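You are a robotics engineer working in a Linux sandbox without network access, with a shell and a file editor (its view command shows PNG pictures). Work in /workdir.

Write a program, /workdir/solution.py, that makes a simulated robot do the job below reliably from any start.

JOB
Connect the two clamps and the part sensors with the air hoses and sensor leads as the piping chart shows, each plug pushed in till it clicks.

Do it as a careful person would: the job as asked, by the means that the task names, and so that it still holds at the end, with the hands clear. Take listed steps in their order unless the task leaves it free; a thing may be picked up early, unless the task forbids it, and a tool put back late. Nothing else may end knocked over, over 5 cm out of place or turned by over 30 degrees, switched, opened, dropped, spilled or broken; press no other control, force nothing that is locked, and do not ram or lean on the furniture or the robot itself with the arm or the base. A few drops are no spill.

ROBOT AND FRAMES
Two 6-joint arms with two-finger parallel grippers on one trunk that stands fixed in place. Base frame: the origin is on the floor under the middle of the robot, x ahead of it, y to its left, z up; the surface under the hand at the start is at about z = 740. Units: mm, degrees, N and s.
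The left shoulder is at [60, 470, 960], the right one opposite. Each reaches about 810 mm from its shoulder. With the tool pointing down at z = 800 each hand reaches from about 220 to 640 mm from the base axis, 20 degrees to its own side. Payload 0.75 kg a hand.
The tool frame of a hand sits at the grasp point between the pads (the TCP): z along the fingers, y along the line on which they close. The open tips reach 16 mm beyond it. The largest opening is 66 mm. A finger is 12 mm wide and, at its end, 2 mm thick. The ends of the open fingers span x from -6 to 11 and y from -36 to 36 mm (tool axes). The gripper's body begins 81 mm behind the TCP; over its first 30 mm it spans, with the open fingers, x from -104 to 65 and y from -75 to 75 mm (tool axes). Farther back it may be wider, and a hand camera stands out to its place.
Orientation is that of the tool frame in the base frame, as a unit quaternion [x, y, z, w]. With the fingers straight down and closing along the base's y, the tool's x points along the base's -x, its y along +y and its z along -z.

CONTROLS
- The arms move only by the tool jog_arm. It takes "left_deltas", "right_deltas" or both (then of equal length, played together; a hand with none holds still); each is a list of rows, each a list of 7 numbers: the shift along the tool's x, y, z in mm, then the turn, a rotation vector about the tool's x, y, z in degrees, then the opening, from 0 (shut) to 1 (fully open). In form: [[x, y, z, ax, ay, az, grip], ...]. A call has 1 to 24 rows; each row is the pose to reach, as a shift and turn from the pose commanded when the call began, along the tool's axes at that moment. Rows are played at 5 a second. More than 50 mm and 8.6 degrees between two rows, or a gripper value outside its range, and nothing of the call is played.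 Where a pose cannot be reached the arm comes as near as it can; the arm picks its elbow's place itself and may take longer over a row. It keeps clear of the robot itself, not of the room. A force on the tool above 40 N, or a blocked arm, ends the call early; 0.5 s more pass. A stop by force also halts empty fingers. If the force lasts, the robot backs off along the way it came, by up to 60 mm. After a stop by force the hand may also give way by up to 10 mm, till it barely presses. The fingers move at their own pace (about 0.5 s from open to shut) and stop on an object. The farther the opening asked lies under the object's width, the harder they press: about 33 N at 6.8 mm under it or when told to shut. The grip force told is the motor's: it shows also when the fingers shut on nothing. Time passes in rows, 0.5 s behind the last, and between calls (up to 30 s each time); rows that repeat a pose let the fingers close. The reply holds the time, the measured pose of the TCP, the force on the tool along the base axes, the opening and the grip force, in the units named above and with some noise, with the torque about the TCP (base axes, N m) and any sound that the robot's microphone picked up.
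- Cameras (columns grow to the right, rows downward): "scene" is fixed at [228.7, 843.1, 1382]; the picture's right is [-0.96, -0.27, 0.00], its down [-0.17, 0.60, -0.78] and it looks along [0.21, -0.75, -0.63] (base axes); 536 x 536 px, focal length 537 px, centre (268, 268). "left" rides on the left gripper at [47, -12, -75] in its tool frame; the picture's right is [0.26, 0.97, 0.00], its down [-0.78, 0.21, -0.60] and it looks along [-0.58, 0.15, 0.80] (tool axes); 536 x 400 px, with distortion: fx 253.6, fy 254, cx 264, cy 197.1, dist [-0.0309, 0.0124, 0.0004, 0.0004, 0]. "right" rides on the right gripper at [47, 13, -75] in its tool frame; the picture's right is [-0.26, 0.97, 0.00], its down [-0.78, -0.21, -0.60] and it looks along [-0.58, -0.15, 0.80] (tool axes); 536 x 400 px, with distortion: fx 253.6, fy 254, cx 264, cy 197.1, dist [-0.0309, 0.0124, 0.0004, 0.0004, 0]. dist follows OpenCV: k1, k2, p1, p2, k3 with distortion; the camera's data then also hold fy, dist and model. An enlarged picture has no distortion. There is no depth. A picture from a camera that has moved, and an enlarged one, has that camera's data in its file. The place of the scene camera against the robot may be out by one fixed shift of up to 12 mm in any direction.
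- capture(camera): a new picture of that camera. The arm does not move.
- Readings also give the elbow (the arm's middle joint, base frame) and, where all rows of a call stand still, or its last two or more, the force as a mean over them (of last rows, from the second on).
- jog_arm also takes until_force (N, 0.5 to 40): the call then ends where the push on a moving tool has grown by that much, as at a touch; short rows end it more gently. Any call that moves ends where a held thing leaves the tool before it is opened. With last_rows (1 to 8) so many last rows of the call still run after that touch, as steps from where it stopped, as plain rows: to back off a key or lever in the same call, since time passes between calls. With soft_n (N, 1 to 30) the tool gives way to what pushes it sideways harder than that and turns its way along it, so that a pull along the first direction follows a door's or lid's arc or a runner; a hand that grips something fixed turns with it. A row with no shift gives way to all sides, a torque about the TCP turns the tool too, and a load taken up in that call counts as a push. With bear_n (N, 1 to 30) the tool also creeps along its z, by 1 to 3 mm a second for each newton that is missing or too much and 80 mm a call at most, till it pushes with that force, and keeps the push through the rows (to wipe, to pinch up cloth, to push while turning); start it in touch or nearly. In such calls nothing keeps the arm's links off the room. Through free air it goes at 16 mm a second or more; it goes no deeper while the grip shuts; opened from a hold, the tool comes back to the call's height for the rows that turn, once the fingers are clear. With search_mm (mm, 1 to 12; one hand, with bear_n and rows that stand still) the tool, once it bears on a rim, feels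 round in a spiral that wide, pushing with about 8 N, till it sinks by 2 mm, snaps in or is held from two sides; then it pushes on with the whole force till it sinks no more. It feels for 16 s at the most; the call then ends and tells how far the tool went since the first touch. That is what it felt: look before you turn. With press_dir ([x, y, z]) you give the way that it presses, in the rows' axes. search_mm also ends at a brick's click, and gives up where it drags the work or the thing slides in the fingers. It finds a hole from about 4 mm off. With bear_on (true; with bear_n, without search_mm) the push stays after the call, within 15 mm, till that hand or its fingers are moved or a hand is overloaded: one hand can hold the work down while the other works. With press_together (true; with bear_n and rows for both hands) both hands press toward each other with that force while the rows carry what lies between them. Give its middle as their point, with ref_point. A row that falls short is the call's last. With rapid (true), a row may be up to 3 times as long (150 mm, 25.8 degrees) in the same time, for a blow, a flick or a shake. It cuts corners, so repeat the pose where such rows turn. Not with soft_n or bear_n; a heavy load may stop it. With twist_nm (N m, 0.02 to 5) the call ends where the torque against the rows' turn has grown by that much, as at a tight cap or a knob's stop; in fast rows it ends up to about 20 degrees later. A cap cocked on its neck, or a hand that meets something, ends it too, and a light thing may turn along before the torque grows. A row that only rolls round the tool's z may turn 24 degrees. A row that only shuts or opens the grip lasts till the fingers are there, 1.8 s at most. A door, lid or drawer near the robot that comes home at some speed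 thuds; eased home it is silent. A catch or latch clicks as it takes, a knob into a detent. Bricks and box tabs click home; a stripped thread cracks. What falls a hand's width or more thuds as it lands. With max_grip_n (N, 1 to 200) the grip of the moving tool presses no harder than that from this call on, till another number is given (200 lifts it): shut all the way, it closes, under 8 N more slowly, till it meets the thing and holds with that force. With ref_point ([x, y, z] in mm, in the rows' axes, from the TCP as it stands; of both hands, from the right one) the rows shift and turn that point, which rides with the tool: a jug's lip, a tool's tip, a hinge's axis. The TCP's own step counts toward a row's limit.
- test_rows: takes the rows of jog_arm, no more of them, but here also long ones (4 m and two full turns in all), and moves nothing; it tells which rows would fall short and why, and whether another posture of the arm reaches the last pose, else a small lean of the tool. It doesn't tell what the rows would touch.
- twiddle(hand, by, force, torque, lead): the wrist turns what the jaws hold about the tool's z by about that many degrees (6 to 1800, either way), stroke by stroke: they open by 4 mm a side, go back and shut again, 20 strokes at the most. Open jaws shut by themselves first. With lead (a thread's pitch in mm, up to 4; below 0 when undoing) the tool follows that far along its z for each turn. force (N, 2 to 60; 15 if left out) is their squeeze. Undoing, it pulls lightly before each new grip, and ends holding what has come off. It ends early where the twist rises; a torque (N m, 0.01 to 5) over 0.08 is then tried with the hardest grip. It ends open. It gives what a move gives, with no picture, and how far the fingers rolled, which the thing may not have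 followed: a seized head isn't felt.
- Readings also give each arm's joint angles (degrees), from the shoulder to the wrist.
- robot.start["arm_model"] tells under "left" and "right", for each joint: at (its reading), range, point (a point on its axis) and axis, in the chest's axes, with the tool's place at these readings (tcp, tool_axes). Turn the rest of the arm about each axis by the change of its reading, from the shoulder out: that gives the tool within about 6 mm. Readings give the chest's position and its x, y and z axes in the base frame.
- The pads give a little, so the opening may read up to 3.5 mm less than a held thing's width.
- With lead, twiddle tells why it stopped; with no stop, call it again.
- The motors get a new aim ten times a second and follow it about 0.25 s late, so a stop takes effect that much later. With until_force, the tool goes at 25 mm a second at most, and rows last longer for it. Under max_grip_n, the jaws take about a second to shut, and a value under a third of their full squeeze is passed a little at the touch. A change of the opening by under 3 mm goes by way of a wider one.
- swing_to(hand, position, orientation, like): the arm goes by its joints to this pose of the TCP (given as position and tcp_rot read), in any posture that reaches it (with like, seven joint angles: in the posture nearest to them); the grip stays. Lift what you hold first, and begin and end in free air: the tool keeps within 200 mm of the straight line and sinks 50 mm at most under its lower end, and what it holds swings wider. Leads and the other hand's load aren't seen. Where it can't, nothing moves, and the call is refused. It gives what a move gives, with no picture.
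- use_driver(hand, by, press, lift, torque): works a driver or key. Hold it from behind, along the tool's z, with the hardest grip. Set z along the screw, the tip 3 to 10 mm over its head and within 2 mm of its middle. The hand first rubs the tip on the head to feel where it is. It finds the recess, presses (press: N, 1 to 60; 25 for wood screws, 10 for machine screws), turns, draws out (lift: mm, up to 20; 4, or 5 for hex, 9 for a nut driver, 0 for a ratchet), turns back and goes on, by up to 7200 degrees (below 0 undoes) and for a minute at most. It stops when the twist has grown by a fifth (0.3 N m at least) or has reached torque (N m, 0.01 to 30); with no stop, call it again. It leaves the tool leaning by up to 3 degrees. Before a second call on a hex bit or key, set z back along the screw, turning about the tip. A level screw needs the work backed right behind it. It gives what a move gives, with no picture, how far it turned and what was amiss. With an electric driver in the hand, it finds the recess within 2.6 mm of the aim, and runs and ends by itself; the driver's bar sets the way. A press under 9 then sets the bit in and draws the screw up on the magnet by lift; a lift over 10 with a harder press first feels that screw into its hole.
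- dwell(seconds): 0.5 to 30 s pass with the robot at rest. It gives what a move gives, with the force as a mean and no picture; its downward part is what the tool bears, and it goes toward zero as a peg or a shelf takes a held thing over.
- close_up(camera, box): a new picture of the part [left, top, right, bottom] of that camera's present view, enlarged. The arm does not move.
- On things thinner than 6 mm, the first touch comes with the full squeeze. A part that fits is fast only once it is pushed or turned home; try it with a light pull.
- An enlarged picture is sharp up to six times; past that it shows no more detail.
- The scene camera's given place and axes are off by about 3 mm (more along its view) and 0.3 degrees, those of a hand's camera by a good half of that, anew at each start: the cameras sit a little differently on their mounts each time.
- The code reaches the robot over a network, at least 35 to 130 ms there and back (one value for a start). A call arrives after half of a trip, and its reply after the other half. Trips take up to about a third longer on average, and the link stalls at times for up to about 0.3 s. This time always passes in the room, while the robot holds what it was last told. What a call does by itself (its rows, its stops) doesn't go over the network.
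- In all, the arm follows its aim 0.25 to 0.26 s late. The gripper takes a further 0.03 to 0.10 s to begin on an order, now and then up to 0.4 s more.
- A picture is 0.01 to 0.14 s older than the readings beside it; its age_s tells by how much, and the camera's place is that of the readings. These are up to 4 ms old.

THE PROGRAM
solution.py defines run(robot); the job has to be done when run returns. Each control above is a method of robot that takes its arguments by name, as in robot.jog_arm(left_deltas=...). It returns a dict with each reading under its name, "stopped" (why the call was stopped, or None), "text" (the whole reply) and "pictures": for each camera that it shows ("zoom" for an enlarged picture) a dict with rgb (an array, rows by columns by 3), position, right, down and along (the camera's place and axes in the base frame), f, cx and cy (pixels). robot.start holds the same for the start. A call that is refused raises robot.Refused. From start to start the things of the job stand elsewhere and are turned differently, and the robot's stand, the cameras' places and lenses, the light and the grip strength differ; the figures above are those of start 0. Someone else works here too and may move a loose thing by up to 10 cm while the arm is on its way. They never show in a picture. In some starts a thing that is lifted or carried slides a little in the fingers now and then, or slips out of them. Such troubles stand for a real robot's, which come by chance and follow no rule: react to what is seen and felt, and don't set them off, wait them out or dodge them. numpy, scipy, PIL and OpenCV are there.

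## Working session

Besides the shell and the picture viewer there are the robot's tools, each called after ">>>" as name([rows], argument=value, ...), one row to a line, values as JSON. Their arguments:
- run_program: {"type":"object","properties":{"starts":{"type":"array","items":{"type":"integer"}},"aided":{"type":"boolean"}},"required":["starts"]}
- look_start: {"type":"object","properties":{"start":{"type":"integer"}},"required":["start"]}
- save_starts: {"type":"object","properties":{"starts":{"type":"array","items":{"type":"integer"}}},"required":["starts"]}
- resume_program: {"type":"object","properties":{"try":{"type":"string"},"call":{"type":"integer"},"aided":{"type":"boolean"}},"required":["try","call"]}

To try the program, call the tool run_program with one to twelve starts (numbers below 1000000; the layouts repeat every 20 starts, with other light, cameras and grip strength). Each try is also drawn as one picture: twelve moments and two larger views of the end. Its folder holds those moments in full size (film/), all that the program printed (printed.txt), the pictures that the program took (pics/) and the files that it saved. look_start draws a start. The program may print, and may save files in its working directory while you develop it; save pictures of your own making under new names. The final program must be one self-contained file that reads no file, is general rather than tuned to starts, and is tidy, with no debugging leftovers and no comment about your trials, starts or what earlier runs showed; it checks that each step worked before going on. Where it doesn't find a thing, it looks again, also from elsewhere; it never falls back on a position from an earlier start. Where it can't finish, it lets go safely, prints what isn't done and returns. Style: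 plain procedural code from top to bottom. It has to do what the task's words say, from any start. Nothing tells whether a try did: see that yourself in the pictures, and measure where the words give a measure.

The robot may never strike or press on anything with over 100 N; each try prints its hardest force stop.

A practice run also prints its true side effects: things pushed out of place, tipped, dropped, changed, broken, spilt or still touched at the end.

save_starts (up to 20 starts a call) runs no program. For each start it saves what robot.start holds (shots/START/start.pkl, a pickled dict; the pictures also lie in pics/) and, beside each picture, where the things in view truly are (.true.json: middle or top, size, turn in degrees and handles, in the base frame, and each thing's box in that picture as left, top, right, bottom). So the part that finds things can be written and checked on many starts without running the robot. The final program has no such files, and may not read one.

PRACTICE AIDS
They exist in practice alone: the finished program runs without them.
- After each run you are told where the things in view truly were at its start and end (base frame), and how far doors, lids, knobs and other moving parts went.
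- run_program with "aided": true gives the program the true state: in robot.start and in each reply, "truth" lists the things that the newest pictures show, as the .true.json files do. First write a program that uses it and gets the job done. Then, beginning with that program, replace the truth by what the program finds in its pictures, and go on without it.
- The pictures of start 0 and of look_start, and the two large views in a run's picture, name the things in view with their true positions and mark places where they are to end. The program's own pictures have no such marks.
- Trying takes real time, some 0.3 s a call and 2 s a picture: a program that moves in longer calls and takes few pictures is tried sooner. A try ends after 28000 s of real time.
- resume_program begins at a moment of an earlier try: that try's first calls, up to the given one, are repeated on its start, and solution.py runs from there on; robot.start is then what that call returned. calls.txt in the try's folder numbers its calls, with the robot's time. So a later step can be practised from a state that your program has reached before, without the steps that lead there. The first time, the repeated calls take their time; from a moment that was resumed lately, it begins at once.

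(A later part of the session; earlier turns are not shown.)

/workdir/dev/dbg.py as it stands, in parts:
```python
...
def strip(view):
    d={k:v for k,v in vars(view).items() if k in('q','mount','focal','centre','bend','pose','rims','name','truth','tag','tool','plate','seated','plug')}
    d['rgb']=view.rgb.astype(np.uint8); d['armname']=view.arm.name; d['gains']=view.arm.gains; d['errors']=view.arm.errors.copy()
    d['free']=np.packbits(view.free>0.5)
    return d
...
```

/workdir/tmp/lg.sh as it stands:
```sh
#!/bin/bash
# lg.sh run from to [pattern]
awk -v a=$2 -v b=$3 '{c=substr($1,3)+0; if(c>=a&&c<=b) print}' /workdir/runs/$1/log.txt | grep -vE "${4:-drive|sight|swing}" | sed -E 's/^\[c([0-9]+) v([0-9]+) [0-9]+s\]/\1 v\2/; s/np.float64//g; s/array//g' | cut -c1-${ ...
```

```bash
cd /workdir; tmp/lg.sh 022_start3 334 356 "sight|swing|^.{14,20}     [0-9]" 190 | sed -E "s/dq \[[^]]*\] //" | head -40;  tmp/lg.sh 022_start3 375 413 "sight|swing|drive|^.{14,20}     [0-9]" 120 | sed -E "s/dq \[[^]]*\] //" | head -50
```

```text
334 v80   drive right [265.0, -477.0, 794.0] len 224 err [-0.8, 0.4, -0.5] q [19.0, 16.0, 138.0, -26.0, 54.0, -56.0] F [2.0, 1.4, 2.6]
335 v81   near (([-0.8,  0.6,  0.5]), 2) 0.2s
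335 v81   room 11.0
336 v81   drive right [258.0, -490.0, 771.0] len 26 err [0.4, -0.0, -0.1] q [16.0, 20.0, 139.0, -29.0, 49.0, -53.0] F [2.3, 0.6, 1.5]
337 v81   drive right [253.0, -498.0, 756.0] len 18 err [2.5, 1.8, 3.9] q [15.0, 22.0, 140.0, -32.0, 47.0, -51.0] F [1.9, 8.9, 26.6]
339 v81   drive right [256.0, -497.0, 799.0] len 40 err [-1.7, -1.2, 0.3] q [15.0, 14.0, 141.0, -28.0, 54.0, -56.0] F [2.2, 1.6, -4.1]
340 v82   held 0.77 [30.8  0.1 27.9] [62.7  0. ] w 14.6
343 v82   drive right [471.0, -251.0, 845.0] len 331 err [-2.0, 2.2, -1.5] q [43.0, 26.0, 128.0, 57.0, -45.0, -25.0] F [-4.3, -2.7, 3.4]
343 v82 INSERT right SHUT t 563.3
344 v83   held 0.67 [31.2 -1.3 27.4] [63.  -0.2] w 14.7
344 v83   socket 0.53 (([-0.5, -0.9, -0.6]), 'TIP', ([-2.4,  2. , 11.9]))
345 v83   drive right [471.0, -251.0, 840.0] len 5 err [-0.4, 1.0, 0.5] q [43.0, 27.0, 128.0, 56.0, -46.0, -23.0] F [-3.9, -1.3, 3.3]
346 v83    inch 5 tip [0.3, 0.1, 6.4] tilt [0.3, -0.1] F [-2.7, -2.6, 2.1]
347 v84   held 0.73 [31.4 -1.1 26.8] [63.3 -0.4] w 14.7
347 v84   socket 0.58 (([-0.3, -0.8, -0.4]), 'TIP', ([-0.4,  0.2,  6.4]))
348 v84    inch 3 tip [1.2, 0.0, 5.5] tilt [0.8, -0.0] F [-2.9, -1.9, 5.0]
349 v84    inch 2 tip [2.3, 0.3, 4.9] tilt [0.7, -0.0] F [-3.6, -1.4, 6.9]
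350 v84    inch 1.5 tip [1.7, -3.1, 0.6] tilt [-0.6, 0.1] F [-1.3, -2.7, 1.1]
351 v84    inch 1.5 tip [0.2, -0.9, 0.4] tilt [-0.5, -0.0] F [1.0, -2.3, 2.5]
352 v84    bear 5 [-0.0, 0.0, -1.5] tip [0.1, -0.3, -5.1] tilt [-0.1, 0.0] F [-4.5, -2.7, 7.1]
353 v84    bear 13.0 [-0.1, 0.2, -4.0] tip [1.1, -0.5, -9.1] tilt [0.7, 0.0] F [-10.2, -5.8, 16.6]
354 v84    bear 13.0 [-1.0, 0.7, -10.0] tip [1.2, -0.7, -10.1] tilt [0.6, 0.1] F [-9.6, -6.3, 21.7]
355 v84   reply jog_arm stopped in row 3 (right hand): the force on the tool passed its limit at 40 N (the readings are from after the stop); the commanded pose is now the measured one | hea
355 v84 TROUBLE Trouble('the right arm was stopped: stopped in row 3 (right hand): the force on the tool passed its limit at 40 N (the readings are from after the stop); the commanded pose i
379 v89   held 0.77 [25.7 -0.  31.6] [50.1  0.2] w 16.3
383 v89 INSERT right SHUT t 621.3
384 v90   held 0.69 [27.  -0.4 31.5] [50.3  0.5] w 16.5
384 v90   socket 0.52 (([-0.4, -0.7, -0.4]), 'TIP', ([-1.7,  3.2, 12.9]))
386 v90    inch 5 tip [0.6, -0.5, 5.8] tilt [0.3, 0.3] F [1.8, 0.9, 1.2]
387 v91   held 0.68 [27.2 -0.7 31.5] [50.4  0.5] w 16.5
387 v91   socket 0.54 (([-0.2, -1. , -0.3]), 'TIP', ([ 0.4, -0.6,  5.5]))
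388 v91    inch 3 tip [-1.1, -2.8, 1.8] tilt [-0.4, 0.5] F [-1.7, -1.7, 0.4]
389 v91    inch 2 tip [-1.4, -0.6, 0.6] tilt [-0.4, 0.2] F [-0.3, 0.0, 2.0]
390 v91    inch 1.5 tip [0.5, 1.6, 1.7] tilt [-0.0, 0.5] F [0.3, 0.7, 2.5]
391 v91    inch 1.5 tip [0.8, -1.0, 1.1] tilt [0.0, -0.7] F [0.0, -0.5, 1.1]
392 v91    bear 5 [-0.0, 0.0, -1.5] tip [-0.2, -0.1, -4.2] tilt [0.1, -0.3] F [1.0, 1.1, 5.1]
393 v91    bear 13.0 [0.1, 0.1, -4.0] tip [1.5, 0.4, -8.9] tilt [0.7, 0.0] F [-9.5, -3.2, 14.6]
394 v91    bear 13.0 [-1.0, -0.2, -10.0] tip [1.9, 0.0, -9.8] tilt [0.8, -0.2] F [-8.5, -3.4, 18.3]
395 v91    bear 13.0 [-2.6, -0.2, -15.0] tip [1.9, -0.4, -10.1] tilt [0.6, -0.2] F [-0.9, -1.1, 19.5]
396 v91    bear 13.1 [-4.1, 0.1, -20.0] tip [2.5, -0.9, -9.8] tilt [0.6, 0.6] F [1.8, -1.3, 26.0]
397 v91    bear 13.0 [-6.0, 0.8, -24.0] tip [2.4, -1.1, -9.7] tilt [0.7, 0.0] F [1.5, -5.8, 27.8]
398 v91    bear 13.0 [-6.0, 1.7, -28.0] tip [2.4, -1.3, -9.7] tilt [0.7, -0.1] F [1.5, -5.3, 32.6]
401 v92   held 0.68 [27.6 -1.  29.6] [53.8  0. ] w 16.1
401 v92   socket 0.4 (([-0.7, -0.9, -0.1]), 'TIP', ([ 2. ,  1.2, 16.6]))
403 v92    inch 5 tip [0.1, 0.4, 5.1] tilt [0.2, -0.1] F [1.8, 0.4, 2.0]
404 v93   held 0.66 [28.3 -0.8 29.8] [54.2  0.1] w 16.1
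404 v93   socket 0.51 (([-0.1, -0.9, -0.6]), 'TIP', ([-0.8,  0.5,  5. ]))
405 v93    inch 3 tip [-1.1, 0.9, 3.2] tilt [-0.2, -0.0] F [1.9, 0.4, 2.5]
406 v93    inch 2 tip [0.2, 0.8, 2.2] tilt [0.3, -0.2] F [1.4, 1.5, 2.9]
407 v93    inch 1.5 tip [-0.3, -1.2, 0.4] tilt [0.1, 0.4] F [0.9, -0.1, 1.6]
408 v93    inch 1.5 tip [0.2, -1.6, 0.9] tilt [0.4, -0.5] F [1.2, -0.2, 1.6]
409 v93    bear 5 [-0.0, 0.0, -1.5] tip [-0.1, 0.1, -5.2] tilt [0.0, -0.4] F [-5.8, -3.0, 7.3]
410 v93    bear 13.0 [0.1, -0.1, -4.0] tip [1.9, 0.4, -8.8] tilt [0.6, 0.0] F [-4.3, -1.0, 12.4]
411 v93    bear 13.0 [-1.4, -0.4, -10.0] tip [2.3, -0.3, -9.7] tilt [0.7, 0.2] F [-2.1, -1.7, 16.0]
412 v93    bear 13.0 [-3.3, -0.1, -15.0] tip [2.4, -1.1, -10.0] tilt [0.7, -0.4] F [-1.6, -4.5, 21.7]
413 v93   reply jog_arm None | heard snap []
413 v93    bear 13.0 [-5.3, 0.7, -20.0] tip [0.4, -1.9, -15.3] tilt [0.2, -0.5] F [10.4, 3.0, 18.5]
```

```bash
cd /workdir; cat > tmp/ins.py <<'E'
import re,sys,glob
for run in sorted(glob.glob(f'/workdir/runs/{sys.argv[1]}_start*')):
    cur=None
    for l in open(run+'/log.txt'):
        l2=l.split('] ',1)[1].strip() if '] ' in l else ''
        if l2.startswith('TAKE'): arm=re.search(r'cost \S+ (\w+) (\S+)',l2).groups()
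        if l2.startswith('INSERT'): cur=[run[-2:],l2[7:].split(' t ')[0],arm[0][0],arm[1][:2]]; call=l.split()[0][2:]
        elif cur is None: continue
        elif l2.startswith('bear'):
            m=re.match(r'bear (\S+) (\[.*?\]) tip (\[.*?\]) tilt (\[.*?\]) F (\[.*?\])',l2); d,f,t,ti,F=[eval(x) for x in m.groups()]
            cur.append(f"{-f[2]:.0f}:{t[0]:.1f},{t[1]:.1f},{-t[2]:.0f}|{F[0]:.0f},{F[1]:.0f},{F[2]:.0f}")
        elif l2.startswith('SEATED') or l2.startswith('TROUBLE'):
            if len(sys.argv)<3 or len(cur)-4>=int(sys.argv[2]) or l2[0]=='T': print(call,*cur[:14],l2[:4])
            else: print(*cur[1:2],len(cur)-4,end='; ')
            cur=None
E
python3 tmp/ins.py 022 5 | cut -c1-330
```

```text
left PART 3; B 3; right PART 3; C 3; left ARM 3; right ARM 3; D 3; left SHUT 4; 1 3; right SHUT 3; left OPEN 3; 2 3; right OPEN 3; 4 3; left PART 3; B 3; right PART 3; C 3; left ARM 3; A 3; D 3; right ARM 3; 328 14 1 l 62 2:1.1,-0.0,2|0,-4,7 2:0.0,-0.2,2|4,-6,-2 2:0.9,-0.2,2|-5,4,6 2:0.2,0.3,2|-3,7,6 2:1.0,-0.4,2|-9,11,5 2:0.9,-
right SHUT 3; 531 14 3 r 62 2:-0.2,0.1,4|-4,-3,6 4:0.9,0.5,9|-8,-5,13 10:0.9,0.4,9|-3,-2,16 15:0.9,0.3,9|5,7,19 20:0.5,0.1,9|4,6,21 24:0.5,-0.2,10|1,3,27 28:0.4,-0.2,10|-2,-2,31 2:-0.0,-0.3,4|-2,-1,4 4:0.5,0.1,9|-6,-4,13 10:0.6,0.1,9|-9,-6,17 SEAT
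2 3; left OPEN 3; right OPEN 3; 4 4; left PART 3; B 3; right PART 3; C 3; left ARM 3; A 3; D 4; right ARM 3; left SHUT 3; 346 17 1 r 68 2:-0.0,0.3,3|-4,-4,6 4:0.2,0.4,8|-9,-8,11 10:0.3,0.1,10|-4,-2,13 15:0.4,-0.2,10|-2,-3,18 20:0.6,-0.1,10|-6,-4,25 24:0.6,-0.5,10|-4,-6,27 28:0.5,-0.5,10|0,0,27 2:0.4,0.3,2|-3,-5,5 2:-0.5,-0.2,4|-
left OPEN 3; 2 4; right OPEN 3; 4 3; left PART 3; B 3; right PART 3; C 3; left ARM 4; A 3; right ARM 4; D 3; left SHUT 4; 1 3; right SHUT 3; 3 3; left OPEN 3; 2 3; right OPEN 4; 61 t2 left PART l 56 2:11.9,-0.1,-12|-6,7,26 2:10.6,-0.2,-13|0,1,26 2:7.4,-1.0,-11|-2,5,28 2:7.2,-1.2,-11|-4,6,29 2:1.8,-2.0,-7|-3,2,29 2:2.1,-1.2,-11|-
left PART 3; B 3; right PART 3; C 3; left ARM 3; A 3; right ARM 3; D 3; left SHUT 3; right SHUT 3; 3 3; 2 3; left OPEN 3; left PART 3; B 3; right PART 3; C 3; left ARM 3; A 3; right ARM 3; D 3; left SHUT 3; 1 3; 343 t3 right SHUT r 62 2:0.1,-0.3,5|-4,-3,7 4:1.1,-0.5,9|-10,-6,17 10:1.2,-0.7,10|-10,-6,22 TROU
383 t3 right SHUT r 50 2:-0.2,-0.1,4|1,1,5 4:1.5,0.4,9|-10,-3,15 10:1.9,0.0,10|-8,-3,18 15:1.9,-0.4,10|-1,-1,20 20:2.5,-0.9,10|2,-1,26 24:2.4,-1.1,10|2,-6,28 28:2.4,-1.3,10|2,-5,33 2:-0.1,0.1,5|-6,-3,7 4:1.9,0.4,9|-4,-1,12 10:2.3,-0.3,10|-2,-2,16 SEAT
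3 3; left OPEN 3; 4 4; left PART 3; B 3; right PART 3; C 3; left ARM 3; A 3; right ARM 4; D 3; left SHUT 3; 1 3; right SHUT 3; 3 3; left OPEN 3; 2 4; right OPEN 3; 4 3; left PART 3; B 3; right PART 3; C 4; left ARM 3; A 3; D 3; right ARM 3; 302 t7 left SHUT l 56 2:1.1,-0.4,2|-2,2,6 2:0.6,-0.5,2|-7,8,9 2:0.7,-0.3,2|-2,-0,8 2:0.1,
1 3; right SHUT 3; 3 3; left OPEN 3; 2 3; 484 t7 right OPEN r 56 2:1.4,0.0,2|-8,-3,10 2:1.5,0.2,2|-4,-2,10 2:1.4,0.2,2|-4,-2,9 2:0.5,-0.1,4|-0,-2,5 4:1.7,-0.1,10|-11,-4,13 10:1.8,-0.3,10|-3,-2,14 15:1.5,-0.3,11|3,-1,17 20:0.4,-0.0,15|0,-3,22 SEAT
4 3; 
```

```bash
cd /workdir; for a in "022_start14 328 372" "022_start7 302 320" "022_start17 346 375"; do tmp/lg.sh $a "sight|swing|drive|inch|^.{14,20}     [0-9]" 120 | sed -E "s/dq \[[^]]*\] //; s/v[0-9]+ +//"; done | head -100
```

```text
328 INSERT 1 t 566.8
329 held 0.55 [30.7  1.1 32. ] [60.4  1.3] w 14.6
329 socket 0.5 (([-0.1, -0. , -0.8]), 'TIP', ([-1.1,  0.5, 11. ]))
332 held 0.55 [30.5  0.7 31.8] [60.2  1.1] w 14.4
332 socket 0.44 (([-0.4, -0.2, -0.7]), 'TIP', ([0.2, 0.2, 5. ]))
335 bear 5 [0.0, 0.0, -1.5] tip [1.1, -0.0, -2.1] tilt [0.7, 0.5] F [0.2, -4.2, 6.7]
336 held 0.53 [30.6  1.2 32. ] [60.   1.3] w 14.4
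336 socket 0.42 (([-0.2,  0.4, -1. ]), 'TIP', ([ 1. , -0.1, -2. ]))
337 bear 5 [-1.5, 0.1, -1.5] tip [0.0, -0.2, -2.0] tilt [-0.0, -0.1] F [3.8, -6.4, -2.2]
338 bear 5 [-0.5, 3.0, -1.5] tip [0.9, -0.2, -1.8] tilt [0.3, -0.2] F [-4.6, 4.1, 6.4]
339 bear 5 [-2.9, 0.8, -1.5] tip [0.2, 0.3, -2.1] tilt [0.3, 0.4] F [-2.6, 6.7, 5.9]
342 held 0.54 [30.5  0.8 31.9] [60.5  1. ] w 14.4
342 socket 0.39 (([-0.5,  0.1, -0.8]), 'TIP', ([ 0.5, -0.3, 14.6]))
345 held 0.53 [30.8  0.8 32.2] [60.4  0.9] w 14.4
345 socket 0.45 (([-0.4,  0.3, -0.9]), 'TIP', ([-1.2,  0.5,  1.9]))
348 bear 5 [0.0, -0.0, -1.5] tip [1.0, -0.4, -2.4] tilt [0.3, -0.2] F [-8.8, 10.8, 5.2]
349 held 0.51 [30.6  0.9 32.1] [60.4  0.9] w 14.4
349 socket 0.42 (([-0.2,  0.4, -1. ]), 'TIP', ([ 0.8, -0.4, -2. ]))
350 bear 5 [-1.4, 0.6, -1.5] tip [0.9, -0.4, -2.0] tilt [0.4, 0.3] F [-6.1, 9.5, 6.6]
351 bear 5 [-2.8, 1.2, -1.5] tip [0.7, -0.3, -2.2] tilt [0.6, 0.1] F [3.3, -5.7, 3.9]
352 bear 5 [-2.7, 1.2, -1.5] tip [0.4, 0.0, -2.4] tilt [0.3, 0.7] F [-3.4, 4.9, 5.2]
355 held 0.48 [30.8  0.9 31.9] [60.7  0.9] w 14.4
355 socket 0.31 None
358 held 0.54 [30.7  1.  32. ] [60.5  0.7] w 14.4
358 socket 0.42 (([-0.4,  0.4, -0.5]), 'TIP', ([ 1.4, -0.4,  6.3]))
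362 bear 5 [-0.0, -0.0, -1.5] tip [0.5, 0.1, -3.1] tilt [0.4, -0.0] F [-1.7, 4.4, 3.9]
363 bear 13.0 [-0.4, -0.1, -4.0] tip [1.1, -0.1, -3.4] tilt [0.9, 0.1] F [-6.8, 8.9, 14.6]
364 bear 13.0 [-1.3, -0.0, -10.0] tip [1.6, -0.0, -3.7] tilt [1.2, 0.4] F [-3.1, 3.3, 18.8]
365 bear 13.0 [-2.6, 0.0, -15.0] tip [1.5, 0.2, -4.2] tilt [1.2, 0.4] F [-3.1, 5.1, 22.4]
366 reply jog_arm None | heard snap []
366 bear 13.0 [-3.8, -0.2, -20.0] tip [0.2, 1.1, -14.9] tilt [0.4, 0.4] F [6.3, -3.5, 19.2]
367 SEATED 1 t 604.6
302 INSERT left SHUT t 548.6
303 held 0.8 [29.8  0.7 27.7] [57.5  1. ] w 16.6
303 socket 0.64 (([ 1.3,  0.8, -0.3]), 'TIP', ([-3.6,  1.8, 11.4]))
306 held 0.8 [30.1  0.3 27.5] [57.5  0.9] w 16.6
306 socket 0.7 (([ 1. ,  0.9, -0.5]), 'TIP', ([-0.1, -1.1,  5.9]))
310 bear 5 [-0.0, -0.0, -1.5] tip [1.1, -0.4, -1.6] tilt [0.2, -0.3] F [-2.3, 1.7, 6.5]
311 held 0.79 [29.8  0.3 27.6] [57.2  0.8] w 16.6
311 socket 0.76 (([ 1.3,  1. , -0.2]), 'TIP', ([ 1. , -0.5, -1.6]))
312 bear 5 [-1.4, 0.6, -1.5] tip [0.6, -0.5, -1.7] tilt [0.4, 0.1] F [-7.1, 7.9, 8.6]
313 bear 5 [-2.2, 2.0, -1.5] tip [0.7, -0.3, -1.9] tilt [0.5, -0.1] F [-2.1, -0.3, 8.3]
314 bear 5 [-2.7, 1.3, -1.5] tip [0.1, 0.2, -4.6] tilt [0.2, -0.2] F [-2.7, 4.4, 5.5]
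315 bear 13.0 [-0.0, -0.2, -4.0] tip [0.3, 0.1, -9.2] tilt [0.3, -0.2] F [-7.3, 6.4, 11.3]
316 reply jog_arm None | heard snap []
316 bear 13.0 [-0.3, -0.2, -10.0] tip [0.4, 0.8, -13.5] tilt [0.2, 0.1] F [0.8, 1.7, 10.3]
317 SEATED left SHUT t 562.6
346 INSERT 1 t 574.7
347 held 0.73 [33.7  0.4 21.2] [72.4 -0.4] w 14.5
347 socket 0.57 (([-1. ,  0.3, -0.3]), 'TIP', ([ 0.2, -4.1,  9.8]))
350 held 0.74 [33.6  0.5 21.1] [72.6 -0.2] w 14.4
350 socket 0.66 (([-0.5,  0.1, -0.4]), 'TIP', ([-0.5,  0.3,  5.2]))
353 bear 5 [-0.0, 0.0, -1.5] tip [-0.0, 0.3, -3.4] tilt [0.3, 0.3] F [-3.9, -3.5, 5.9]
354 bear 13.0 [0.0, -0.2, -4.0] tip [0.2, 0.4, -8.5] tilt [0.6, 0.2] F [-8.7, -7.9, 11.0]
355 bear 13.0 [-0.1, -0.5, -10.0] tip [0.3, 0.1, -9.9] tilt [0.8, -0.3] F [-4.0, -1.5, 13.0]
356 bear 13.0 [-0.4, -0.6, -15.0] tip [0.4, -0.2, -9.6] tilt [0.8, -0.2] F [-2.4, -3.0, 18.1]
357 bear 13.0 [-0.7, -0.5, -20.0] tip [0.6, -0.1, -9.5] tilt [0.9, 0.0] F [-5.9, -4.2, 24.8]
358 bear 13.0 [-1.2, -0.3, -24.0] tip [0.6, -0.5, -9.6] tilt [0.9, -0.6] F [-4.3, -5.6, 27.3]
359 bear 13.0 [-1.6, 0.0, -28.0] tip [0.5, -0.5, -9.9] tilt [0.8, 0.1] F [0.3, 0.3, 27.1]
362 held 0.79 [33.  1. 21.] [72.2  0.5] w 14.4
362 socket 0.44 (([-0.6,  0.3, -0.4]), 'TIP', ([ 0.7, -0.5, 15.8]))
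365 held 0.72 [33.   0.7 20.9] [72.4  0.5] w 14.4
365 socket 0.67 (([-0.4,  0.4, -0.4]), 'TIP', ([ 0.3, -0.2,  4.6]))
370 bear 5 [-0.0, 0.0, -1.5] tip [0.4, 0.3, -2.0] tilt [0.6, 0.4] F [-3.1, -5.3, 5.4]
371 held 0.69 [33.6  0.9 20.7] [73.   0.6] w 14.4
371 socket 0.6 (([-0.4,  0.4, -0.7]), 'TIP', ([ 0.1,  0.4, -2.2]))
372 bear 5 [-0.5, -1.4, -1.5] tip [-0.5, -0.2, -4.3] tilt [0.4, -0.3] F [-4.6, -5.6, 6.3]
373 bear 13.0 [0.4, 0.1, -4.0] tip [0.4, 0.2, -9.2] tilt [0.7, -0.0] F [-8.8, -8.0, 11.1]
374 bear 13.0 [0.1, -0.1, -10.0] tip [0.4, 0.0, -9.7] tilt [0.8, 0.2] F [-3.5, -4.0, 14.6]
375 bear 13.0 [-0.3, -0.1, -15.0] tip [0.5, 0.1, -9.6] tilt [0.9, -0.1] F [-3.6, -4.5, 18.7]
```

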